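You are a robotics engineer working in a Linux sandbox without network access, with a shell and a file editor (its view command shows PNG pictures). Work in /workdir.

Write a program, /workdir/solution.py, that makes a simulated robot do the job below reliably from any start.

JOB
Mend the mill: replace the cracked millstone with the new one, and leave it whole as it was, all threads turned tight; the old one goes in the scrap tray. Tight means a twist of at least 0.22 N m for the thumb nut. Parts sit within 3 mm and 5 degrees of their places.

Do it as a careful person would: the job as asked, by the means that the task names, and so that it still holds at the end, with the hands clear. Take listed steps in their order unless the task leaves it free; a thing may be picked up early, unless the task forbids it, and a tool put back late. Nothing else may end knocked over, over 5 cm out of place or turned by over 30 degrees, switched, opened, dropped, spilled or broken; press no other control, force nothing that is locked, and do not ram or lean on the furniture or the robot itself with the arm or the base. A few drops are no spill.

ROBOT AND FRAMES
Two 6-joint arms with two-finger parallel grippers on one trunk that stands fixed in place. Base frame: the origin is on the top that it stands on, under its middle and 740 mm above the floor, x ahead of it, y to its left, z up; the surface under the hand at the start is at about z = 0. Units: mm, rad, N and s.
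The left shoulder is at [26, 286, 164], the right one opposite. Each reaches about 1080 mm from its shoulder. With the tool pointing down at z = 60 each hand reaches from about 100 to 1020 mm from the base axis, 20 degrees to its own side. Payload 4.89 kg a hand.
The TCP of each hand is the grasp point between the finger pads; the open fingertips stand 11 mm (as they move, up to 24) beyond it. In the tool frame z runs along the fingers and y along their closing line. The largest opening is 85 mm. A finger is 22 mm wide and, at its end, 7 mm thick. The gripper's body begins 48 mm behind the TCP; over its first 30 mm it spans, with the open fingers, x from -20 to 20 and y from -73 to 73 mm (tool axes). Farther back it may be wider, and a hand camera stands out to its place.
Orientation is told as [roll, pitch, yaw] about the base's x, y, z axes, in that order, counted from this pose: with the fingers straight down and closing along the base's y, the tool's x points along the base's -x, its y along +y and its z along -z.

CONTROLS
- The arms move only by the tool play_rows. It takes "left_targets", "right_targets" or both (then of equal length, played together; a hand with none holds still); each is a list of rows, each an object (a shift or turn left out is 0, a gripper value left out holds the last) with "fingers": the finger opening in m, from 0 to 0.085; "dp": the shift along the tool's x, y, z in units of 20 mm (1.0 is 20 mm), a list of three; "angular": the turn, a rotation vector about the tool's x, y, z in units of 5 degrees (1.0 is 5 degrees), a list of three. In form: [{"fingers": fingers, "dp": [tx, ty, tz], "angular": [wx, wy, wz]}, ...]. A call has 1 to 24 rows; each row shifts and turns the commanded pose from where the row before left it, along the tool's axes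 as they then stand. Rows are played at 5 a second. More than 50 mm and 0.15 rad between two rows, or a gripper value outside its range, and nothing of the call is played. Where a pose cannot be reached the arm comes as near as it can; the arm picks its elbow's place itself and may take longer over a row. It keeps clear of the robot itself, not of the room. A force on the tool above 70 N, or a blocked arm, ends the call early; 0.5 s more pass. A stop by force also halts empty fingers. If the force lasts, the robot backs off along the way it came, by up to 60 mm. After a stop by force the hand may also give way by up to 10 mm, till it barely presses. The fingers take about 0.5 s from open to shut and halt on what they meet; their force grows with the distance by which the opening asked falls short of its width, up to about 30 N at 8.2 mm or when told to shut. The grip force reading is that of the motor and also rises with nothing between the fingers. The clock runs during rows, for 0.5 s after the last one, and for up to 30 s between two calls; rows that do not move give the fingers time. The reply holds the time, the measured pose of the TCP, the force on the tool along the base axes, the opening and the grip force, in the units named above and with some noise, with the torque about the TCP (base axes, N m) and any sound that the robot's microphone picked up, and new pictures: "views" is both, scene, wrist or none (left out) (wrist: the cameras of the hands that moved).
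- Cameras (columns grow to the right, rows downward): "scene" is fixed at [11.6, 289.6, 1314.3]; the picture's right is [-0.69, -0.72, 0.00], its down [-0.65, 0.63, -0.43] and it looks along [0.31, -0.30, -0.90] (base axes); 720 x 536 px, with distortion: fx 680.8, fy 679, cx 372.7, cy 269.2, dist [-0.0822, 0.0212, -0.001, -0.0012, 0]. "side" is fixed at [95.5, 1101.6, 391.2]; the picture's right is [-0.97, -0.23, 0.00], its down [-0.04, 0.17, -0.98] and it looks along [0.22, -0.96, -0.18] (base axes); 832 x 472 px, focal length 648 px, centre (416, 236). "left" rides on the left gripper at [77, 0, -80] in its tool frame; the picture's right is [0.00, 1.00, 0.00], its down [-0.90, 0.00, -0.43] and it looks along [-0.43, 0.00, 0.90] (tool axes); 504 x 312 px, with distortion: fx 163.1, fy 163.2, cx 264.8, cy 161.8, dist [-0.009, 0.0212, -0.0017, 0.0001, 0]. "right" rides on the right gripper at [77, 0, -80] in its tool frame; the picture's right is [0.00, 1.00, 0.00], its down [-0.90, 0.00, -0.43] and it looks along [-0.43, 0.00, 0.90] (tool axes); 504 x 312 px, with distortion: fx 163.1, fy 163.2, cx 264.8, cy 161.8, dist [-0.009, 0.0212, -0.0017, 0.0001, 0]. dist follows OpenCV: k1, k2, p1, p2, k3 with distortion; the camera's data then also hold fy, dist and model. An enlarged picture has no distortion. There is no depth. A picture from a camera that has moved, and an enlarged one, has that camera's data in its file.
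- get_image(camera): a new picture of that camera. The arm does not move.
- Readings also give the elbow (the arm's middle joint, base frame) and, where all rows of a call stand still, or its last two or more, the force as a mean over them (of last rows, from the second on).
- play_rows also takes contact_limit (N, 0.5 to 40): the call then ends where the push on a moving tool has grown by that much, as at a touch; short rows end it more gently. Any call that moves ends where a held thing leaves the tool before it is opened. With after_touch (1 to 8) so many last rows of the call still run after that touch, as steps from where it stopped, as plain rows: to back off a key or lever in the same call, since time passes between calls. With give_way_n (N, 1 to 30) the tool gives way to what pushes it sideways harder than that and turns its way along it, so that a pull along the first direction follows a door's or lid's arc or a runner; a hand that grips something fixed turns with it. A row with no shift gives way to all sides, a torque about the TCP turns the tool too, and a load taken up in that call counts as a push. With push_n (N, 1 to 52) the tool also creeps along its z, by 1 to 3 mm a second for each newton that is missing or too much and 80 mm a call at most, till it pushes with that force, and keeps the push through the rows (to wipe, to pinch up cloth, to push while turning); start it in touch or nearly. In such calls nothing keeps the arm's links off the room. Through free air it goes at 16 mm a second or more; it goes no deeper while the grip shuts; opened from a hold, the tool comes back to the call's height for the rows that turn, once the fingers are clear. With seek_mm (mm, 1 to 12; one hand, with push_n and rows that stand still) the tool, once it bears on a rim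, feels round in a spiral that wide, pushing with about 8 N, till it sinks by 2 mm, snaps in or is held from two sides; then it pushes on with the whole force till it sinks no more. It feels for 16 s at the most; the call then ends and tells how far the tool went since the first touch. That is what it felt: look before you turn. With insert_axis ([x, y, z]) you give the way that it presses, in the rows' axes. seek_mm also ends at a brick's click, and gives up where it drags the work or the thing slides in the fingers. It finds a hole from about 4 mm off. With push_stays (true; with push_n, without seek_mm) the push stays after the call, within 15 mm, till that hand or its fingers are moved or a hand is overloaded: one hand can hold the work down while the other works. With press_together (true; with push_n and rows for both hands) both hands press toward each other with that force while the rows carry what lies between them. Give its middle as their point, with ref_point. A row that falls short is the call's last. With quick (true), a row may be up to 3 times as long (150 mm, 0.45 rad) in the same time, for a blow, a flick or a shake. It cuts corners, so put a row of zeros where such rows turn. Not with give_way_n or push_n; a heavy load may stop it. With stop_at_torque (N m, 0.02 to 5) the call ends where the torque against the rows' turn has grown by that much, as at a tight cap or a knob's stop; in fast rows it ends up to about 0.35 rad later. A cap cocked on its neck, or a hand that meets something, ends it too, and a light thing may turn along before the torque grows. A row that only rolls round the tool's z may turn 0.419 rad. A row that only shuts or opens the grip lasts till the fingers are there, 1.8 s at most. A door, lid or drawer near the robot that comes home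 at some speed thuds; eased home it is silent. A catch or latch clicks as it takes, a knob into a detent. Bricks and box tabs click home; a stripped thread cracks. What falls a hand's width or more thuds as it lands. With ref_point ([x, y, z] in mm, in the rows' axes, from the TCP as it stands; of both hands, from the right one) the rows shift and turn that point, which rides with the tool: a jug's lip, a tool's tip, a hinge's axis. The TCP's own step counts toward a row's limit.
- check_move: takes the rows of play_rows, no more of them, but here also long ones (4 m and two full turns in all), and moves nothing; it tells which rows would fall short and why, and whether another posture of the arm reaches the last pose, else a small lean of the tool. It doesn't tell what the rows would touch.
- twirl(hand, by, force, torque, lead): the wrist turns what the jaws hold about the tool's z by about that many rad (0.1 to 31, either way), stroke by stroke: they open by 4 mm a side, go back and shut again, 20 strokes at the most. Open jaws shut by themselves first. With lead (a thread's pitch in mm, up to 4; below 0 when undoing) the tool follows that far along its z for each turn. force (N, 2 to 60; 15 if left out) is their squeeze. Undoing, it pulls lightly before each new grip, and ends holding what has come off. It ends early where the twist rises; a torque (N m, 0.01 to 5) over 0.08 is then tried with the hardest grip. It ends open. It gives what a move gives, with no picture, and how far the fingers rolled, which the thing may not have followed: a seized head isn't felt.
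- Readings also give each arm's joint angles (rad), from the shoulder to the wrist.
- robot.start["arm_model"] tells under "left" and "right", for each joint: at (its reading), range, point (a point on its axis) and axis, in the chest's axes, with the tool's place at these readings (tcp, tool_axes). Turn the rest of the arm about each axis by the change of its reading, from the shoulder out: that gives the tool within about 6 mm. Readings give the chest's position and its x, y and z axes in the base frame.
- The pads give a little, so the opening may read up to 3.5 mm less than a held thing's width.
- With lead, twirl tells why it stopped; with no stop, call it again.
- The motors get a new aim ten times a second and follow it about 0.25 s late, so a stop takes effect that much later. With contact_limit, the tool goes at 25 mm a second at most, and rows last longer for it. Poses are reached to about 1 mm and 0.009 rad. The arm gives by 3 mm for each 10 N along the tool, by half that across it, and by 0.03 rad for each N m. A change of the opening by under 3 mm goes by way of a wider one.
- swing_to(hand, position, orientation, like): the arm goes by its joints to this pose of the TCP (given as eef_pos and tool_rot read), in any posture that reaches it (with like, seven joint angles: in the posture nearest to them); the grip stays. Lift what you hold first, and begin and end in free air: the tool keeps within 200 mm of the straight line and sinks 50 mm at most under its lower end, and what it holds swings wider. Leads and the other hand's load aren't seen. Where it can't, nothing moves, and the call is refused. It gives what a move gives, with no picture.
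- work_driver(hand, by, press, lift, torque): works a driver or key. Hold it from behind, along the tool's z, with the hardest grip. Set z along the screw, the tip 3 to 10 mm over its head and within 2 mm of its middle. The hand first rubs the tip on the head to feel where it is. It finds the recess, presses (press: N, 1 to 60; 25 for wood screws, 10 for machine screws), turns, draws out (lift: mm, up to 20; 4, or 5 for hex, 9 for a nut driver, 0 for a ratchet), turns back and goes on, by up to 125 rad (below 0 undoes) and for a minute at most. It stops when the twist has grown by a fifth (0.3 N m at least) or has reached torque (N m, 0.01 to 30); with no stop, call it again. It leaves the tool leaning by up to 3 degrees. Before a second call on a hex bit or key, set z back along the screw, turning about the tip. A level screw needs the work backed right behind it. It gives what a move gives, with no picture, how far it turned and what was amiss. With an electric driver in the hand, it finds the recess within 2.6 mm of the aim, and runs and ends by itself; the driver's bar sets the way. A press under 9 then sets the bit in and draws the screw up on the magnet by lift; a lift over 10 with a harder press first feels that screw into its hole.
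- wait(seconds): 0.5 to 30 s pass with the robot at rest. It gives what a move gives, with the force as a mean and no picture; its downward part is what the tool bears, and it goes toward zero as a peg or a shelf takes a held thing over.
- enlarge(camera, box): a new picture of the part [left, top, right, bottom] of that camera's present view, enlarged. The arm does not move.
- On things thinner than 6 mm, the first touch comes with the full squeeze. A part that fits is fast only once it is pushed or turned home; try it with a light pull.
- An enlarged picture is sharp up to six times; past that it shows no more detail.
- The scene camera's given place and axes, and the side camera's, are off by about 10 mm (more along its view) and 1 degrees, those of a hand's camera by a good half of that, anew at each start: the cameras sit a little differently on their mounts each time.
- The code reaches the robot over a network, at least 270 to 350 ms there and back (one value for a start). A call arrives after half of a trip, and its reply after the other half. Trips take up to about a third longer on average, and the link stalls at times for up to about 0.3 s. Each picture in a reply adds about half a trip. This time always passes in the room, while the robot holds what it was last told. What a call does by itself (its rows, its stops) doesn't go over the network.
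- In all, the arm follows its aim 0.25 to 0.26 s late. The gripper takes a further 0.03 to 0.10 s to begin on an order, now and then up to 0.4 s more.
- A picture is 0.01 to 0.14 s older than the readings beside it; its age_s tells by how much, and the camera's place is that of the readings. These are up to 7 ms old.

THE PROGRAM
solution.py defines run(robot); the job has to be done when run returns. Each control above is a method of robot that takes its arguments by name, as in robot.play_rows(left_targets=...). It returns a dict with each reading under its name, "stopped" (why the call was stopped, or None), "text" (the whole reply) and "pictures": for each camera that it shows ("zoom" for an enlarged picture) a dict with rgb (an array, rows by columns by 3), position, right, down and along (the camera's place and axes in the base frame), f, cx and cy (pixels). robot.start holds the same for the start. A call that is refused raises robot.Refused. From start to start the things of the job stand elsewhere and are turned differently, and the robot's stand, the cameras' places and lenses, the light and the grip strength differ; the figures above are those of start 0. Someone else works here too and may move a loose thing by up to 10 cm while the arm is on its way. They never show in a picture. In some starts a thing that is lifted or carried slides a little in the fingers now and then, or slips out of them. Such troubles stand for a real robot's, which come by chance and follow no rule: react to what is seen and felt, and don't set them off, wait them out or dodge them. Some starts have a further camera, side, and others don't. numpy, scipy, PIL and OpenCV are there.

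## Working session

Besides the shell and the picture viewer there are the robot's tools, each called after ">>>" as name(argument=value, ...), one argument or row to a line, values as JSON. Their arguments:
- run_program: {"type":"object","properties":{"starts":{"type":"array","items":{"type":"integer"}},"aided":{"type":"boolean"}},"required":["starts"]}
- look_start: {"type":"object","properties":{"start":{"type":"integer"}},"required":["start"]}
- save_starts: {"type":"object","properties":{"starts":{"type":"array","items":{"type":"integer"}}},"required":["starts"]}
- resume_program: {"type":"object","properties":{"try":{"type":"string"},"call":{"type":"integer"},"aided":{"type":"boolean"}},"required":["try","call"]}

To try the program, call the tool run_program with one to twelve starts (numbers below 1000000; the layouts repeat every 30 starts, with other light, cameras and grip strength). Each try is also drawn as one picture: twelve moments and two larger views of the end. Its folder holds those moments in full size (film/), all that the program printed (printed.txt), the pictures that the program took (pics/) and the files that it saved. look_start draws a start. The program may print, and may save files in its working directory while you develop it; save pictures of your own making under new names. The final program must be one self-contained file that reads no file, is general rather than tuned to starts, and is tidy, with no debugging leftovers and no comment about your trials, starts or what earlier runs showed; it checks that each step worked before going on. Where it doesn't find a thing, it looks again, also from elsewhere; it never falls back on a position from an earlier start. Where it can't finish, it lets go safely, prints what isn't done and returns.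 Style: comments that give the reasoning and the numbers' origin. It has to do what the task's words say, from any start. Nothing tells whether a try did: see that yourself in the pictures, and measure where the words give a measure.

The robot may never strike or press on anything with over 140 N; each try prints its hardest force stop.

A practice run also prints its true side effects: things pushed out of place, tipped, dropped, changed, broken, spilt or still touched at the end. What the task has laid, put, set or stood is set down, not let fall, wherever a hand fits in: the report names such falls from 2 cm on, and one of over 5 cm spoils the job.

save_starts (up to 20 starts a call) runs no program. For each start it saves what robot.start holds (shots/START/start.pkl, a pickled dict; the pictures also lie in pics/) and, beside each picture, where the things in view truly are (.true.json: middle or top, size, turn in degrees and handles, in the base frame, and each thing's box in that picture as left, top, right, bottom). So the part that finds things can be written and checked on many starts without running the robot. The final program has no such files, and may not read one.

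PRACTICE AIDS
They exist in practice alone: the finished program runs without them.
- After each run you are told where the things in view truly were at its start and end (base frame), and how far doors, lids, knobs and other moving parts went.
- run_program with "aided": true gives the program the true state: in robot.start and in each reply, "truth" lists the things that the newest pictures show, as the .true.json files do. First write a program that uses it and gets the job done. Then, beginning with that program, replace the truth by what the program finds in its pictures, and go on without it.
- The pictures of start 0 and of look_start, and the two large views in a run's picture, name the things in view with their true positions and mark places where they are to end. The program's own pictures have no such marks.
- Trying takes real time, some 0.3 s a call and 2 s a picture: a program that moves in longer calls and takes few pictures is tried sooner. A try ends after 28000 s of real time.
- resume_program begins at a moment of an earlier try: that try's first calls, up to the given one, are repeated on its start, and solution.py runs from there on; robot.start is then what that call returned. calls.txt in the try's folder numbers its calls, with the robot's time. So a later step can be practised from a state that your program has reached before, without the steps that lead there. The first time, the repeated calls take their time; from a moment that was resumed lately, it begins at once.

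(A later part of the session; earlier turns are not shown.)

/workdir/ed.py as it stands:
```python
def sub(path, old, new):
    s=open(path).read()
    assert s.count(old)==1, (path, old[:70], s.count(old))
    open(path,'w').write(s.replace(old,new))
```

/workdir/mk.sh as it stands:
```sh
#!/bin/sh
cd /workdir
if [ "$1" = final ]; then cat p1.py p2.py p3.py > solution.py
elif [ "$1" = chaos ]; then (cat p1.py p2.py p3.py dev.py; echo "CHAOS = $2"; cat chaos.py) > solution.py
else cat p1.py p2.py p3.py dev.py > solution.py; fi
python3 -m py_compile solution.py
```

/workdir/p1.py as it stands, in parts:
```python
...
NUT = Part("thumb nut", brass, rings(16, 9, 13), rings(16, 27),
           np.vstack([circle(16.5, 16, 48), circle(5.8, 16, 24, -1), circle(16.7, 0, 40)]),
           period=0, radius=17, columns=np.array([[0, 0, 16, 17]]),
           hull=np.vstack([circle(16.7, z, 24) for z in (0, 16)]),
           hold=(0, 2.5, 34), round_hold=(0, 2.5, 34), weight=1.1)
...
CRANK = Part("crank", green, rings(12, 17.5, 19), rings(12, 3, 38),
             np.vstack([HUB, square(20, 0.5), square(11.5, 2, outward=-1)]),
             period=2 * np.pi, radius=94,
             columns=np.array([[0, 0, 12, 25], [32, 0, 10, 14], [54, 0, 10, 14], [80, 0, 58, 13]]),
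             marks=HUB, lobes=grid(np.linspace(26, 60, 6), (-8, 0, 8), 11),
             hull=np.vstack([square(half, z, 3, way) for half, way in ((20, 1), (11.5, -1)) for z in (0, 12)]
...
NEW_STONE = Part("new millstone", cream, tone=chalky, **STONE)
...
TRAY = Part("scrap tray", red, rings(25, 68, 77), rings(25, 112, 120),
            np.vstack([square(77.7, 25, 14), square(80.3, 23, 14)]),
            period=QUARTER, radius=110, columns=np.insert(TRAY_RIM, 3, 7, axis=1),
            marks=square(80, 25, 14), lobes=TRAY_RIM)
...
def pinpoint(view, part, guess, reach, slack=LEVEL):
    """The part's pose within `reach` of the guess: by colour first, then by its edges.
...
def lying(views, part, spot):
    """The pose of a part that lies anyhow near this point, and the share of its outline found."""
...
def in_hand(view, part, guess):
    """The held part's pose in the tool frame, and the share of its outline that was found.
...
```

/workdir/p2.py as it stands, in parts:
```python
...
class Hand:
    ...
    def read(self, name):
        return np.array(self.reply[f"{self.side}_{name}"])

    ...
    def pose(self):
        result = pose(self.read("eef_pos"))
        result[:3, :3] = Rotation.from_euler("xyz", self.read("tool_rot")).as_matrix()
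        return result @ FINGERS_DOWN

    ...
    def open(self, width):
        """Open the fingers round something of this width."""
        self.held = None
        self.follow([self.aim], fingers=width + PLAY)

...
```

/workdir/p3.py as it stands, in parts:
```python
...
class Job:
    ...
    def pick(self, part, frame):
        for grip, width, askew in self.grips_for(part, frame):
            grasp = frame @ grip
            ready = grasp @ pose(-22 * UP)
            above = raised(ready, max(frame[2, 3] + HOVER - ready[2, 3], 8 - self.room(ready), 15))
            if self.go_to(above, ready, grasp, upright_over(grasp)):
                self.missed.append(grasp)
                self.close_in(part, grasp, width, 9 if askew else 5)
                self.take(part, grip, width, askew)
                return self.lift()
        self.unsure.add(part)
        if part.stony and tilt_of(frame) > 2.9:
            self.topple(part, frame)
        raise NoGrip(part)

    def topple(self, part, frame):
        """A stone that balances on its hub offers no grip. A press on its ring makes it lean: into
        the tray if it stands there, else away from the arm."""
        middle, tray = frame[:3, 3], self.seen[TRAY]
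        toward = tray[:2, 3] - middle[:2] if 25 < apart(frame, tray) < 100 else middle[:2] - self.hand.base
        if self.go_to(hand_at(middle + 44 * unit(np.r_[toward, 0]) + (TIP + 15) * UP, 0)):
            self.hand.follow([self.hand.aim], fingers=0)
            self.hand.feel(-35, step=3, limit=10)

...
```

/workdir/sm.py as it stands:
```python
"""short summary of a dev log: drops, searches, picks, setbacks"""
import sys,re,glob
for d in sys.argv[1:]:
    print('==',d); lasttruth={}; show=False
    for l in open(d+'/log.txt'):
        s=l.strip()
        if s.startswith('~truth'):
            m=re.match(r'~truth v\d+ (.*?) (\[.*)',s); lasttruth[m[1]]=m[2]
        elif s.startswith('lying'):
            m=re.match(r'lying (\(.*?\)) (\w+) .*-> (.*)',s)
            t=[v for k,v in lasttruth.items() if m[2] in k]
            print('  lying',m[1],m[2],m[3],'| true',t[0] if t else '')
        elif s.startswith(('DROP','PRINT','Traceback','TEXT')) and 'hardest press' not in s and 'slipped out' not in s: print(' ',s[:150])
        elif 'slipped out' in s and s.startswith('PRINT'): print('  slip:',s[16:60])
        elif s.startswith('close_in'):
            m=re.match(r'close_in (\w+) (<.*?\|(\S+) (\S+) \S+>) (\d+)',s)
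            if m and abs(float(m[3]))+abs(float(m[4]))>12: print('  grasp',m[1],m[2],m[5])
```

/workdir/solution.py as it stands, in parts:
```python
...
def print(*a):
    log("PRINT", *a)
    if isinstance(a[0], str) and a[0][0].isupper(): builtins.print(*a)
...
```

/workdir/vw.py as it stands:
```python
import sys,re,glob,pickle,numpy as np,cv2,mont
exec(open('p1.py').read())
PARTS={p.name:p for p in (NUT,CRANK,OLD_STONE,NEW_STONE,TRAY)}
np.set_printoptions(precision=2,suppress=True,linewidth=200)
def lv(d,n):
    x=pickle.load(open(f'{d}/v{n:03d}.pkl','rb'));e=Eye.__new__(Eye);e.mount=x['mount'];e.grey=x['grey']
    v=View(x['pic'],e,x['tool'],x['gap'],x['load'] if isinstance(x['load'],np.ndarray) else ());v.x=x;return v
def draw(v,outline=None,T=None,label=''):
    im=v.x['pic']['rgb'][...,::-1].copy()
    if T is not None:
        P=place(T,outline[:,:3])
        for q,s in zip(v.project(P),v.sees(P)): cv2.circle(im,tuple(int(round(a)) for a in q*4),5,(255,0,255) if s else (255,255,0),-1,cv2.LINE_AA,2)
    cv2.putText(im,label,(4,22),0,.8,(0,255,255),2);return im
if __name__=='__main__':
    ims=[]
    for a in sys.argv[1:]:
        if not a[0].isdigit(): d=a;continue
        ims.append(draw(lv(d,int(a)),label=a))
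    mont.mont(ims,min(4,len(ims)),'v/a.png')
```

>>> run_program(
  starts=[30,51,52,53,54,55,56,57,58,59,60,61],
  aided=true,
)

```text
start 30: the program ran to its end; ended at 534 s after 328 calls; force stops 0; side effects: none; picture: runs/033_start30/film.png
truly, at the start (base frame, mm): new millstone middle [324.0, 174.0, 25.0], turned -154.0 degrees; mill crank middle [371.0, -46.0, 113.0], turned -90.0 degrees; thumb nut middle [370.0, -10.0, 104.0], turned -90.0 degrees; cracked millstone middle [370.0, -10.0, 71.0], turned -90.0 degrees; scrap tray top [350.0, -218.0, 4.0], turned -95.0 degrees; leaflet middle [623.0, 51.0, 133.0], turned -95.0 degrees; press spindle middle [430.0, 315.0, 56.0], turned -90.0 degrees; scrap tray middle [350.0, -218.0, 13.0], turned -95.0 degrees; spindle holder middle [430.0, 315.0, 18.0], turned -90.0 degrees; wing nut middle [336.0, 335.0, 12.0], turned -50.0 degrees
truly, at the end (base frame, mm): new millstone middle [371.0, -10.0, 71.0], turned 180.0 degrees; mill crank middle [371.0, -46.0, 113.0], turned -90.0 degrees; thumb nut middle [370.0, -10.0, 104.0], turned 169.0 degrees; cracked millstone middle [349.0, -217.0, 29.0], turned -95.0 degrees; scrap tray top [350.0, -218.0, 4.0], turned -95.0 degrees; leaflet middle [623.0, 51.0, 133.0], turned -95.0 degrees; scrap tray middle [350.0, -218.0, 13.0], turned -95.0 degrees; press spindle middle [430.0, 315.0, 56.0], turned -90.0 degrees; spindle holder middle [430.0, 315.0, 18.0], turned -90.0 degrees
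Could not screw the thumb nut tight: the thumb nut slipped out of the fingers.
Could not screw the thumb nut tight: the fingers shut to 0 mm, which is not the thumb nut.
The thumb nut is tight at 0.42 N m.
The mill is mended.

start 51: the program ran to its end; ended at 551 s after 332 calls; force stops 0; side effects: none; picture: runs/033_start51/film.png
truly, at the start (base frame, mm): new millstone middle [190.0, 244.0, 25.0], turned 156.0 degrees; mill crank middle [321.0, 4.0, 113.0], turned -90.0 degrees; thumb nut middle [320.0, 40.0, 104.0], turned -90.0 degrees; cracked millstone middle [320.0, 40.0, 71.0], turned -90.0 degrees; scrap tray top [224.0, -205.0, 4.0], turned -84.0 degrees; press spindle middle [380.0, 365.0, 56.0], turned -90.0 degrees; leaflet middle [566.0, -42.0, 133.0], turned -90.0 degrees; leaflet middle [594.0, 660.0, 133.0], turned -90.0 degrees; spindle holder middle [380.0, 365.0, 18.0], turned -90.0 degrees; pressing block middle [380.0, 470.0, 18.0], turned -90.0 degrees
truly, at the end (base frame, mm): new millstone middle [321.0, 40.0, 71.0], turned 180.0 degrees; mill crank middle [320.0, 4.0, 113.0], turned -92.0 degrees; thumb nut middle [320.0, 40.0, 104.0], turned 127.0 degrees; cracked millstone middle [224.0, -205.0, 29.0], turned -84.0 degrees; scrap tray top [224.0, -205.0, 4.0], turned -84.0 degrees; leaflet middle [566.0, -42.0, 133.0], turned -90.0 degrees; scrap tray middle [224.0, -205.0, 13.0], turned -84.0 degrees; press spindle middle [380.0, 365.0, 56.0], turned -90.0 degrees; spindle holder middle [380.0, 365.0, 18.0], turned -90.0 degrees
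Could not put the cracked millstone in the scrap tray: the cracked millstone slipped out of the fingers.
The thumb nut is tight at 0.48 N m.
The mill is mended.

start 52: the program ran to its end; ended at 465 s after 281 calls; force stops 0; side effects: none; picture: runs/033_start52/film.png
truly, at the start (base frame, mm): new millstone middle [322.0, 240.0, 25.0], turned -29.0 degrees; mill crank middle [321.0, 4.0, 113.0], turned -90.0 degrees; thumb nut middle [320.0, 40.0, 104.0], turned -90.0 degrees; cracked millstone middle [320.0, 40.0, 71.0], turned -90.0 degrees; scrap tray top [253.0, -212.0, 4.0], turned -117.0 degrees; press spindle middle [380.0, 365.0, 56.0], turned -90.0 degrees; spindle holder middle [380.0, 365.0, 18.0], turned -90.0 degrees; leaflet middle [571.0, 12.0, 133.0], turned -85.0 degrees; pressing block middle [380.0, 470.0, 18.0], turned -90.0 degrees; wing nut middle [286.0, 385.0, 12.0], turned -50.0 degrees; wing nut middle [286.0, 470.0, 12.0], turned -90.0 degrees; leaflet middle [594.0, 660.0, 133.0], turned -90.0 degrees
truly, at the end (base frame, mm): new millstone middle [320.0, 40.0, 71.0], turned 0.0 degrees; mill crank middle [320.0, 4.0, 113.0], turned -90.0 degrees; thumb nut middle [321.0, 40.0, 104.0], turned 133.0 degrees; cracked millstone middle [253.0, -210.0, 29.0], turned -117.0 degrees; scrap tray top [253.0, -212.0, 4.0], turned -117.0 degrees; leaflet middle [571.0, 12.0, 133.0], turned -85.0 degrees; scrap tray middle [253.0, -212.0, 13.0], turned -117.0 degrees; press spindle middle [380.0, 365.0, 56.0], turned -90.0 degrees; spindle holder middle [380.0, 365.0, 18.0], turned -90.0 degrees
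The thumb nut is tight at 0.45 N m.
The mill is mended.

start 53: the program ran to its end; ended at 444 s after 267 calls; force stops 0; side effects: none; picture: runs/033_start53/film.png
truly, at the start (base frame, mm): new millstone middle [166.0, 51.0, 25.0], turned 28.0 degrees; mill crank middle [371.0, -46.0, 113.0], turned -90.0 degrees; thumb nut middle [370.0, -10.0, 104.0], turned -90.0 degrees; cracked millstone middle [370.0, -10.0, 71.0], turned -90.0 degrees; scrap tray top [309.0, -237.0, 4.0], turned -124.0 degrees; leaflet middle [612.0, 94.0, 133.0], turned -98.0 degrees; press spindle middle [430.0, 315.0, 56.0], turned -90.0 degrees; spindle holder middle [430.0, 315.0, 18.0], turned -90.0 degrees; wing nut middle [336.0, 335.0, 12.0], turned -50.0 degrees; pressing block middle [430.0, 420.0, 18.0], turned -90.0 degrees
truly, at the end (base frame, mm): new millstone middle [371.0, -10.0, 71.0], turned 0.0 degrees; mill crank middle [370.0, -46.0, 113.0], turned -91.0 degrees; thumb nut middle [370.0, -10.0, 104.0], turned 141.0 degrees; cracked millstone middle [309.0, -238.0, 29.0], turned -124.0 degrees; scrap tray top [309.0, -237.0, 4.0], turned -124.0 degrees; leaflet middle [612.0, 94.0, 133.0], turned -98.0 degrees; scrap tray middle [309.0, -237.0, 13.0], turned -124.0 degrees; press spindle middle [430.0, 315.0, 56.0], turned -90.0 degrees; spindle holder middle [430.0, 315.0, 18.0], turned -90.0 degrees
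The thumb nut is tight at 0.51 N m.
The mill is mended.

start 54: the program ran to its end; ended at 452 s after 283 calls; force stops 0; side effects: none; picture: runs/033_start54/film.png
truly, at the start (base frame, mm): new millstone middle [226.0, 181.0, 25.0], turned -55.0 degrees; mill crank middle [371.0, -46.0, 113.0], turned -90.0 degrees; thumb nut middle [371.0, -10.0, 104.0], turned -90.0 degrees; cracked millstone middle [371.0, -10.0, 71.0], turned -90.0 degrees; scrap tray top [342.0, -230.0, 4.0], turned -89.0 degrees; leaflet middle [618.0, 86.0, 133.0], turned -96.0 degrees; press spindle middle [430.0, 315.0, 56.0], turned -90.0 degrees; spindle holder middle [430.0, 315.0, 18.0], turned -90.0 degrees; wing nut middle [335.0, 335.0, 12.0], turned -50.0 degrees; pressing block middle [430.0, 420.0, 18.0], turned -90.0 degrees; scrap tray middle [342.0, -230.0, 13.0], turned -89.0 degrees
truly, at the end (base frame, mm): new millstone middle [370.0, -10.0, 71.0], turned -91.0 degrees; mill crank middle [369.0, -46.0, 113.0], turned -92.0 degrees; thumb nut middle [371.0, -10.0, 104.0], turned 141.0 degrees; cracked millstone middle [345.0, -230.0, 29.0], turned -88.0 degrees; scrap tray top [342.0, -230.0, 4.0], turned -89.0 degrees; leaflet middle [618.0, 86.0, 133.0], turned -96.0 degrees; scrap tray middle [342.0, -230.0, 13.0], turned -89.0 degrees; press spindle middle [430.0, 315.0, 56.0], turned -90.0 degrees; spindle holder middle [430.0, 315.0, 18.0], turned -90.0 degrees
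The thumb nut is tight at 0.47 N m.
The mill is mended.

start 55: the program ran to its end; ended at 474 s after 279 calls; force stops 0; side effects: none; picture: runs/033_start55/film.png
truly, at the start (base frame, mm): new millstone middle [94.0, -179.0, 25.0], turned 162.0 degrees; mill crank middle [371.0, -246.0, 113.0], turned -90.0 degrees; thumb nut middle [371.0, -210.0, 104.0], turned -90.0 degrees; cracked millstone middle [371.0, -210.0, 71.0], turned -90.0 degrees; scrap tray top [387.0, -473.0, 4.0], turned -124.0 degrees; scrap tray middle [387.0, -473.0, 13.0], turned -124.0 degrees; press spindle middle [430.0, 115.0, 56.0], turned -90.0 degrees; leaflet middle [592.0, -127.0, 133.0], turned -88.0 degrees; spindle holder middle [430.0, 115.0, 18.0], turned -90.0 degrees; wing nut middle [335.0, 135.0, 12.0], turned -50.0 degrees
truly, at the end (base frame, mm): new millstone middle [370.0, -209.0, 71.0], turned 180.0 degrees; mill crank middle [370.0, -245.0, 113.0], turned -91.0 degrees; thumb nut middle [371.0, -210.0, 104.0], turned 156.0 degrees; cracked millstone middle [387.0, -474.0, 29.0], turned -124.0 degrees; scrap tray top [387.0, -473.0, 4.0], turned -124.0 degrees; leaflet middle [592.0, -127.0, 133.0], turned -88.0 degrees; scrap tray middle [387.0, -473.0, 13.0], turned -124.0 degrees; press spindle middle [430.0, 115.0, 56.0], turned -90.0 degrees; spindle holder middle [430.0, 115.0, 18.0], turned -90.0 degrees
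The thumb nut is tight at 0.52 N m.
The mill is mended.

start 56: the program ran to its end; ended at 491 s after 285 calls; force stops 0; side effects: none; picture: runs/033_start56/film.png
truly, at the start (base frame, mm): new millstone middle [282.0, 200.0, 25.0], turned -63.0 degrees; mill crank middle [371.0, -46.0, 113.0], turned -90.0 degrees; thumb nut middle [370.0, -10.0, 104.0], turned -90.0 degrees; cracked millstone middle [370.0, -10.0, 71.0], turned -90.0 degrees; scrap tray top [291.0, -239.0, 4.0], turned -119.0 degrees; press spindle middle [430.0, 315.0, 56.0], turned -90.0 degrees; leaflet middle [613.0, -64.0, 133.0], turned -87.0 degrees; spindle holder middle [430.0, 315.0, 18.0], turned -90.0 degrees; scrap tray middle [291.0, -239.0, 13.0], turned -119.0 degrees; wing nut middle [336.0, 335.0, 12.0], turned -50.0 degrees; pressing block middle [430.0, 420.0, 18.0], turned -90.0 degrees
truly, at the end (base frame, mm): new millstone middle [370.0, -9.0, 71.0], turned -90.0 degrees; mill crank middle [370.0, -45.0, 113.0], turned -91.0 degrees; thumb nut middle [370.0, -10.0, 104.0], turned 139.0 degrees; cracked millstone middle [290.0, -239.0, 29.0], turned -120.0 degrees; scrap tray top [290.0, -239.0, 4.0], turned -119.0 degrees; leaflet middle [613.0, -64.0, 133.0], turned -87.0 degrees; scrap tray middle [290.0, -239.0, 13.0], turned -119.0 degrees; press spindle middle [430.0, 315.0, 56.0], turned -90.0 degrees; spindle holder middle [430.0, 315.0, 18.0], turned -90.0 degrees
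The thumb nut is tight at 0.44 N m.
The mill is mended.

start 57: the program ran to its end; ended at 450 s after 276 calls; force stops 0; side effects: none; picture: runs/033_start57/film.png
truly, at the start (base frame, mm): new millstone middle [218.0, 220.0, 25.0], turned 152.0 degrees; mill crank middle [321.0, 4.0, 113.0], turned -90.0 degrees; thumb nut middle [320.0, 40.0, 104.0], turned -90.0 degrees; cracked millstone middle [320.0, 40.0, 71.0], turned -90.0 degrees; scrap tray top [221.0, -177.0, 4.0], turned -79.0 degrees; press spindle middle [380.0, 365.0, 56.0], turned -90.0 degrees; leaflet middle [552.0, 65.0, 133.0], turned -92.0 degrees; spindle holder middle [380.0, 365.0, 18.0], turned -90.0 degrees; pressing block middle [380.0, 470.0, 18.0], turned -90.0 degrees; wing nut middle [286.0, 385.0, 12.0], turned -50.0 degrees; scrap tray middle [221.0, -177.0, 13.0], turned -79.0 degrees; wing nut middle [286.0, 470.0, 12.0], turned -90.0 degrees
truly, at the end (base frame, mm): new millstone middle [320.0, 40.0, 71.0], turned -180.0 degrees; mill crank middle [321.0, 4.0, 113.0], turned -90.0 degrees; thumb nut middle [321.0, 40.0, 104.0], turned 132.0 degrees; cracked millstone middle [222.0, -177.0, 29.0], turned -79.0 degrees; scrap tray top [221.0, -177.0, 4.0], turned -79.0 degrees; leaflet middle [552.0, 65.0, 133.0], turned -92.0 degrees; scrap tray middle [221.0, -177.0, 13.0], turned -79.0 degrees; press spindle middle [380.0, 365.0, 56.0], turned -90.0 degrees; spindle holder middle [380.0, 365.0, 18.0], turned -90.0 degrees
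The thumb nut is tight at 0.41 N m.
The mill is mended.

start 58: the program ran to its end; ended at 477 s after 289 calls; force stops 0; side effects: none; picture: runs/033_start58/film.png
truly, at the start (base frame, mm): new millstone middle [396.0, 183.0, 25.0], turned 22.0 degrees; mill crank middle [371.0, -46.0, 113.0], turned -90.0 degrees; thumb nut middle [370.0, -10.0, 104.0], turned -90.0 degrees; cracked millstone middle [370.0, -10.0, 71.0], turned -90.0 degrees; scrap tray top [377.0, -249.0, 4.0], turned -84.0 degrees; leaflet middle [597.0, -103.0, 133.0], turned -87.0 degrees; press spindle middle [430.0, 315.0, 56.0], turned -90.0 degrees; spindle holder middle [430.0, 315.0, 18.0], turned -90.0 degrees; scrap tray middle [377.0, -249.0, 13.0], turned -84.0 degrees; wing nut middle [336.0, 335.0, 12.0], turned -50.0 degrees; pressing block middle [430.0, 420.0, 18.0], turned -90.0 degrees
truly, at the end (base frame, mm): new millstone middle [370.0, -10.0, 71.0], turned 0.0 degrees; mill crank middle [369.0, -46.0, 113.0], turned -92.0 degrees; thumb nut middle [371.0, -10.0, 104.0], turned 138.0 degrees; cracked millstone middle [382.0, -249.0, 29.0], turned -84.0 degrees; scrap tray top [377.0, -249.0, 4.0], turned -84.0 degrees; leaflet middle [597.0, -103.0, 133.0], turned -87.0 degrees; scrap tray middle [377.0, -249.0, 13.0], turned -84.0 degrees; press spindle middle [430.0, 315.0, 56.0], turned -90.0 degrees; spindle holder middle [430.0, 315.0, 18.0], turned -90.0 degrees
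The thumb nut is tight at 0.46 N m.
The mill is mended.

start 59: the program ran to its end; ended at 467 s after 278 calls; force stops 0; side effects: none; picture: runs/033_start59/film.png
truly, at the start (base frame, mm): new millstone middle [385.0, 213.0, 25.0], turned 114.0 degrees; mill crank middle [321.0, 4.0, 113.0], turned -90.0 degrees; thumb nut middle [320.0, 40.0, 104.0], turned -90.0 degrees; cracked millstone middle [320.0, 40.0, 71.0], turned -90.0 degrees; scrap tray top [282.0, -202.0, 4.0], turned -113.0 degrees; leaflet middle [598.0, 15.0, 133.0], turned -90.0 degrees; press spindle middle [380.0, 365.0, 56.0], turned -90.0 degrees; spindle holder middle [380.0, 365.0, 18.0], turned -90.0 degrees; scrap tray middle [282.0, -202.0, 13.0], turned -113.0 degrees
truly, at the end (base frame, mm): new millstone middle [321.0, 40.0, 71.0], turned 90.0 degrees; mill crank middle [321.0, 4.0, 113.0], turned -90.0 degrees; thumb nut middle [320.0, 40.0, 104.0], turned 130.0 degrees; cracked millstone middle [282.0, -202.0, 29.0], turned -113.0 degrees; scrap tray top [282.0, -202.0, 4.0], turned -113.0 degrees; leaflet middle [598.0, 15.0, 133.0], turned -90.0 degrees; scrap tray middle [282.0, -202.0, 13.0], turned -113.0 degrees; press spindle middle [380.0, 365.0, 56.0], turned -90.0 degrees; spindle holder middle [380.0, 365.0, 18.0], turned -90.0 degrees
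The thumb nut is tight at 0.39 N m.
The mill is mended.

start 60: the program ran to its end; ended at 504 s after 312 calls; force stops 0; side effects: none; picture: runs/033_start60/film.png
truly, at the start (base frame, mm): new millstone middle [324.0, 174.0, 25.0], turned -154.0 degrees; mill crank middle [371.0, -46.0, 113.0], turned -90.0 degrees; thumb nut middle [370.0, -10.0, 104.0], turned -90.0 degrees; cracked millstone middle [370.0, -10.0, 71.0], turned -90.0 degrees; scrap tray top [350.0, -218.0, 4.0], turned -95.0 degrees; leaflet middle [623.0, 51.0, 133.0], turned -95.0 degrees; press spindle middle [430.0, 315.0, 56.0], turned -90.0 degrees; scrap tray middle [350.0, -218.0, 13.0], turned -95.0 degrees; spindle holder middle [430.0, 315.0, 18.0], turned -90.0 degrees
truly, at the end (base frame, mm): new millstone middle [371.0, -11.0, 71.0], turned -180.0 degrees; mill crank middle [371.0, -47.0, 113.0], turned -90.0 degrees; thumb nut middle [370.0, -10.0, 104.0], turned 140.0 degrees; cracked millstone middle [352.0, -217.0, 29.0], turned -3.0 degrees; scrap tray top [350.0, -218.0, 4.0], turned -95.0 degrees; leaflet middle [623.0, 51.0, 133.0], turned -95.0 degrees; scrap tray middle [350.0, -218.0, 13.0], turned -95.0 degrees; press spindle middle [430.0, 315.0, 56.0], turned -90.0 degrees; spindle holder middle [430.0, 315.0, 18.0], turned -90.0 degrees
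The thumb nut is tight at 0.57 N m.
The mill is mended.

start 61: the program ran to its end; ended at 460 s after 279 calls; force stops 0; side effects: none; picture: runs/033_start61/film.png
truly, at the start (base frame, mm): new millstone middle [344.0, 228.0, 25.0], turned 1.0 degrees; mill crank middle [271.0, 4.0, 113.0], turned -90.0 degrees; thumb nut middle [270.0, 40.0, 104.0], turned -90.0 degrees; cracked millstone middle [270.0, 40.0, 71.0], turned -90.0 degrees; scrap tray top [197.0, -182.0, 4.0], turned -91.0 degrees; leaflet middle [514.0, -82.0, 133.0], turned -94.0 degrees; press spindle middle [330.0, 365.0, 56.0], turned -90.0 degrees; scrap tray middle [197.0, -182.0, 13.0], turned -91.0 degrees; spindle holder middle [330.0, 365.0, 18.0], turned -90.0 degrees
truly, at the end (base frame, mm): new millstone middle [271.0, 40.0, 71.0], turned 0.0 degrees; mill crank middle [271.0, 4.0, 113.0], turned -90.0 degrees; thumb nut middle [270.0, 40.0, 104.0], turned 119.0 degrees; cracked millstone middle [197.0, -182.0, 29.0], turned -91.0 degrees; scrap tray top [197.0, -182.0, 4.0], turned -91.0 degrees; leaflet middle [514.0, -82.0, 133.0], turned -94.0 degrees; scrap tray middle [197.0, -182.0, 13.0], turned -91.0 degrees; press spindle middle [330.0, 365.0, 56.0], turned -90.0 degrees; spindle holder middle [330.0, 365.0, 18.0], turned -90.0 degrees
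The thumb nut is tight at 0.40 N m.
The mill is mended.
```

```bash
cd /workdir; python3 sm.py runs/033_start{30,51,60} | cut -c1-190; grep -A14 "^ *tighten" runs/033_start60/log.txt | cut -c1-150; grep -B12 "^ *tighten" runs/033_start60/log.txt | cut -c1-150; grep -h TEXT runs/033_*/log.txt | sed 's/^ *//' | cut -c1-100 | sort | uniq -c
```

```text
== runs/033_start30
  slip: screw the thumb nut tight: the thumb nut sli
  lying (v24 v25 v26) nut (<240.2 -14.6 1.5|y49 t2> 0.96 0.62) | true [240.0, -14.0, 8.0] 166.0 0 [0.0, 16.0]
  PRINT Could not screw the thumb nut tight: the fingers shut to 0 mm, which is not the thumb nut.
  lying (v30 v31 v32) nut (<201.1 46.0 1.9|y161 t2> 0.90 0.65) | true [201.0, 46.0, 8.0] 167.0 0 [0.0, 16.0]
  PRINT The thumb nut is tight at 0.42 N m.
  PRINT The mill is mended.
== runs/033_start51
  slip: put the cracked millstone in the scrap tray:
  lying (v14 v15 v16) cracked (<320.8 39.8 46.7|y178 t0> 0.80 0.96) | true [321.0, 40.0, 71.0] -91.0 0 [46.0, 96.0]
  PRINT The thumb nut is tight at 0.48 N m.
  PRINT The mill is mended.
== runs/033_start60
  PRINT The thumb nut is tight at 0.57 N m.
  PRINT The mill is mended.
   tighten   [t495 <370.3 -9.8 121.5|0.0 0.3 -51.6> F[2. 2. 0.] g32.5]
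     roll -0.05 False q 1.59 Tz 0.46
     roll -0.05 False q 1.64 Tz 0.57
   ~truth v32 mill crank [371.0, -47.0, 113.0] -90.0 1 [83.0, 143.0]
   ~truth v32 thumb nut [370.0, -10.0, 104.0] 140.0 0 [96.0, 112.0]
   nut_height 96  -> 95.72 
   PRINT The thumb nut is tight at 0.57 N m.
 inspect   [t498 <370.3 -9.6 121.5|-0.1 0.3 -57.1> F[-0.  0.  0.] g49.2]
   crank_turn (v33) [370.69 -10.18]  -> -1.57 
 PRINT The mill is mended.
 END t503 <369.8 -9.5 300.9|0.0 0.3 -57.1> F[ 0. -1.  0.] g49.2 <370.7 -10.2 0.0|y-89 t0>
   ~truth v29 thumb nut [371.0, -10.0, 107.0] -41.0 0 [99.0, 115.0]
   nut_height 99.01  -> 98.87 
   grip nut 34  -> None t465 <370.4 -9.9 123.0|0.1 -0.1 -161.8> F[0. 0. 0.] g34.0
   ~truth v30 mill crank [372.0, -48.0, 112.0] -90.0 4 [79.0, 145.0]
   ~truth v30 thumb nut [371.0, -10.0, 106.0] -2.0 0 [98.0, 114.0]
   nut_height 97.75  -> 98.06 
   grip nut 34  -> None t477 <370.0 -10.1 121.4|-0.0 -0.1 -161.9> F[ 0. -0.  1.] g33.4
   ~truth v31 mill crank [371.0, -47.0, 112.0] -90.0 2 [81.0, 144.0]
   ~truth v31 thumb nut [371.0, -10.0, 105.0] 40.0 0 [97.0, 113.0]
   nut_height 96.94  -> 97.10 
   grip nut 34  -> None t490 <370.6 -10.0 122.3|0.0 0.0 -161.7> F[ 1. -0.  0.] g33.5
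   roll -1.58 True q 1.56 Tz -0.07
   tighten   [t495 <370.3 -9.8 121.5|0.0 0.3 -51.6> F[2. 2. 0.] g32.5]
```

```bash
cd /workdir && cp p1.py p2.py p3.py bak/ && ./mk.sh final && python3 - <<'E'
import ast,re,collections
src=open('solution.py').read(); tree=ast.parse(src)
names=collections.Counter(n.id for n in ast.walk(tree) if isinstance(n,ast.Name) and isinstance(n.ctx,ast.Load))
attrs=collections.Counter(n.attr for n in ast.walk(tree) if isinstance(n,ast.Attribute) and isinstance(n.ctx,ast.Load))
for n in tree.body:
    if isinstance(n,(ast.FunctionDef,ast.ClassDef)) and not names[n.name]: print('unused def',n.name)
    if isinstance(n,ast.Assign):
        for t in n.targets:
            if isinstance(t,ast.Name) and not names[t.id]: print('unused const',t.id)
    if isinstance(n,(ast.Import,ast.ImportFrom)):
        for a in n.names:
            if not names[a.asname or a.name]: print('unused import',a.name)
    if isinstance(n,ast.ClassDef):
        for m in n.body:
            if isinstance(m,ast.FunctionDef) and not attrs[m.name] and not m.name.startswith('__'): print('unused method',n.name,m.name)
            if isinstance(m,ast.AnnAssign) and not attrs[m.target.id]: print('unused field',m.target.id)
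for n in ast.walk(tree):
    if isinstance(n,ast.Attribute) and isinstance(n.ctx,ast.Store) and not attrs[n.attr]: print('unused attr',n.attr)
    if isinstance(n,ast.FunctionDef):
        loads={x.id for x in ast.walk(n) if isinstance(x,ast.Name) and isinstance(x.ctx,ast.Load)}
        for x in ast.walk(n):
            if isinstance(x,ast.Name) and isinstance(x.ctx,ast.Store) and x.id not in loads and x.id!='_': print('unused local',n.name,x.id)
        for a in n.args.args:
            if a.arg not in loads and a.arg!='self': print('unused arg',n.name,a.arg)
L=src.split('\n'); print(len(L), collections.Counter(min(len(l)//5*5,130) for l in L if len(l)>100))
for i,l in enumerate(L):
    if len(l)>112: print(i+1,len(l),l[:60])
E
cat start0/pics/000_scene.json | head -30; ls runs/033_start52
```

```text
unused def run
unused arg topple part
1591 Counter({100: 34, 105: 20, 110: 12, 115: 4})
457 115     hits = np.concatenate([(abs(miss) < match[5]) & (match[4
550 118     frames[:, :3, 3] = spot - (frames[:, :3, :3] @ anchors[.
590 114         fits.append(fit([view], part.outline, best_of(view, 
842 114         score = np.minimum(view.likeness(NUT, cells), 3 * vi
843 115         scores.append(np.fmax.reduce([np.roll(score, by, (0,
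898 114                 columns[-1][:, 2] += part.columns[:, 3] * np
913 118         crowding = sum(max(0, -self.room(tool, gap, margin, 
1442 113             frame, likeness, found = max((pinpoint(view, NUT
{"position": [11.6, 289.6, 1314.3], "right": [-0.6938, -0.7202, 0.0], "down": [-0.6498, 0.6259, -0.4313], "along": [0.3106, -0.2992, -0.9022], "f": 680.8, "cx": 372.7, "cy": 269.2, "fy": 679.0, "dist": [-0.0822, 0.0212, -0.001, -0.0012, 0], "model": "radial", "age_s": 0.086}calls.txt
film
film.png
log.txt
pics
printed.txt
solution.py
v000.pkl
v001.pkl
v002.pkl
v003.pkl
v004.pkl
v005.pkl
v006.pkl
v007.pkl
v008.pkl
v009.pkl
v010.pkl
v011.pkl
v012.pkl
v013.pkl
v014.pkl
v015.pkl
v016.pkl
v017.pkl
v018.pkl
v019.pkl
v020.pkl
v021.pkl
v022.pkl
v023.pkl
v024.pkl
v025.pkl
v026.pkl
v027.pkl
v028.pkl
v029.pkl
v030.pkl
v031.pkl
v032.pkl
```

View /workdir/runs/033_start30/film.png

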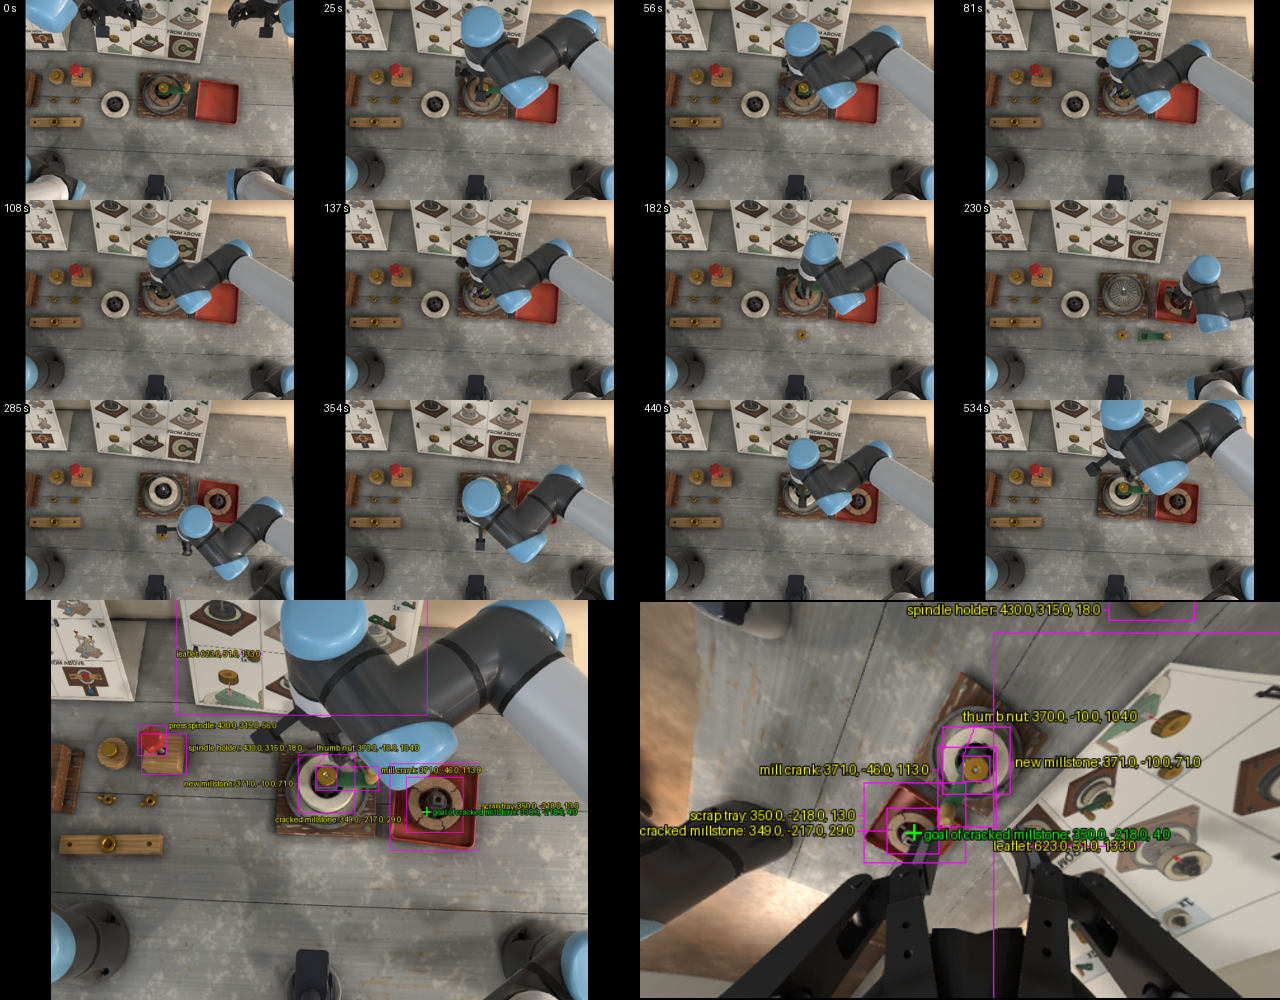

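```bash
cd /workdir && python3 - <<'E'
from ed import sub
sub('p3.py','self.topple(part, frame)','self.topple(frame)')
sub('p3.py','def topple(self, part, frame):','def topple(self, frame):')
E
for f in p1.py p2.py p3.py; do awk -v f=$f 'length>110{print f":"NR": "$0}' $f; done
cat > t19.py <<'E'
from vw import *
exec(open('p2.py').read()); exec(open('p3.py').read())
import warnings; warnings.simplefilter('error')
d='runs/033_start30'
vs=[lv(d,n) for n in (24,25,26)]
for part in (NUT,CRANK,NEW_STONE,TRAY):
    far=pose((900,900,0))
    print(part.name, pinpoint(vs[0],part,far,24)[1:])
    if part is not TRAY:
        print(lying(vs,part,far[:3,3])[1], in_hand(vs[0],part,pose((500,500,0)))[1])
E
python3 t19.py
```

```text
p1.py:271: RING_GRIPS = [motion([0, 0, 13, 0, QUARTER, 0]) @ hand_at((32 + TIP) * UP, yaw) for yaw in (QUARTER, -QUARTER)]
p1.py:457:     hits = np.concatenate([(abs(miss) < match[5]) & (match[4] > 0.3) for miss, match in zip(misses(six), matches)])
p1.py:550:     frames[:, :3, 3] = spot - (frames[:, :3, :3] @ anchors[..., None])[..., 0] + random.normal(0, size / 6, (1024, 3))
p1.py:590:         fits.append(fit([view], part.outline, best_of(view, part.outline, frames, 1.0), GRIPPED, (1.5, 1.0, 0.7)))
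p2.py:161:         return self.follow(self.path(self.aim, shifted(self.aim, by * along), step, 0.14), contact_limit=limit)
p3.py:54:         score = np.minimum(view.likeness(NUT, cells), 3 * view.likeness(collar, cells)).reshape(len(TABLE[0]), -1)
p3.py:55:         scores.append(np.fmax.reduce([np.roll(score, by, (0, 1)) for by in product((-1, 0, 1), repeat=2)]).ravel())
p3.py:110:                 columns[-1][:, 2] += part.columns[:, 3] * np.sin(tilt_of(frame)) + part.top * max(0, -frame[2, 2])
p3.py:125:         crowding = sum(max(0, -self.room(tool, gap, margin, part)) for gap, margin in ((width, 0), (width + PLAY, 3)))
p3.py:250:             views = [self.look_at(guess, 1.3 * part.radius + 25, 2 * part.top) for yaw in (-QUARTER, 0, QUARTER)
p3.py:338:             misses = sum(np.linalg.norm(tool[:3, 3] - miss[:3, 3]) < 20 and abs(tool[:3, 1] @ miss[:3, 1]) > 0.9
p3.py:491:             spare = np.min([map_coordinates(clearance, (cells - cells[0] + middle)[:, :2].T / 5, order=1) - need
p3.py:654:             frame, likeness, found = max((pinpoint(view, NUT, raised(guess, by), 28, (5, 5, 5, 0.02, 0.02, 0.01))
thumb nut (np.float64(-9.0), np.float64(0.0))
0.0 0.0
crank (np.float64(-9.0), np.float64(0.0))
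0.0 0.0
new millstone (np.float64(-9.0), np.float64(0.0))
0.0 0.0
scrap tray (np.float64(-9.0), np.float64(0.0))Exception ignored in: <_io.FileIO name='runs/033_start30/v024.pkl' mode='rb' closefd=True>
Traceback (most recent call last):
  File "/workdir/vw.py", line 6, in lv
    x=pickle.load(open(f'{d}/v{n:03d}.pkl','rb'));e=Eye.__new__(Eye);e.mount=x['mount'];e.grey=x['grey']
ResourceWarning: unclosed file <_io.BufferedReader name='runs/033_start30/v024.pkl'>
Exception ignored in: <_io.FileIO name='runs/033_start30/v025.pkl' mode='rb' closefd=True>
Traceback (most recent call last):
  File "/workdir/vw.py", line 6, in lv
    x=pickle.load(open(f'{d}/v{n:03d}.pkl','rb'));e=Eye.__new__(Eye);e.mount=x['mount'];e.grey=x['grey']
ResourceWarning: unclosed file <_io.BufferedReader name='runs/033_start30/v025.pkl'>
Exception ignored in: <_io.FileIO name='runs/033_start30/v026.pkl' mode='rb' closefd=True>
Traceback (most recent call last):
  File "/workdir/vw.py", line 6, in lv
    x=pickle.load(open(f'{d}/v{n:03d}.pkl','rb'));e=Eye.__new__(Eye);e.mount=x['mount'];e.grey=x['grey']
ResourceWarning: unclosed file <_io.BufferedReader name='runs/033_start30/v026.pkl'>
```

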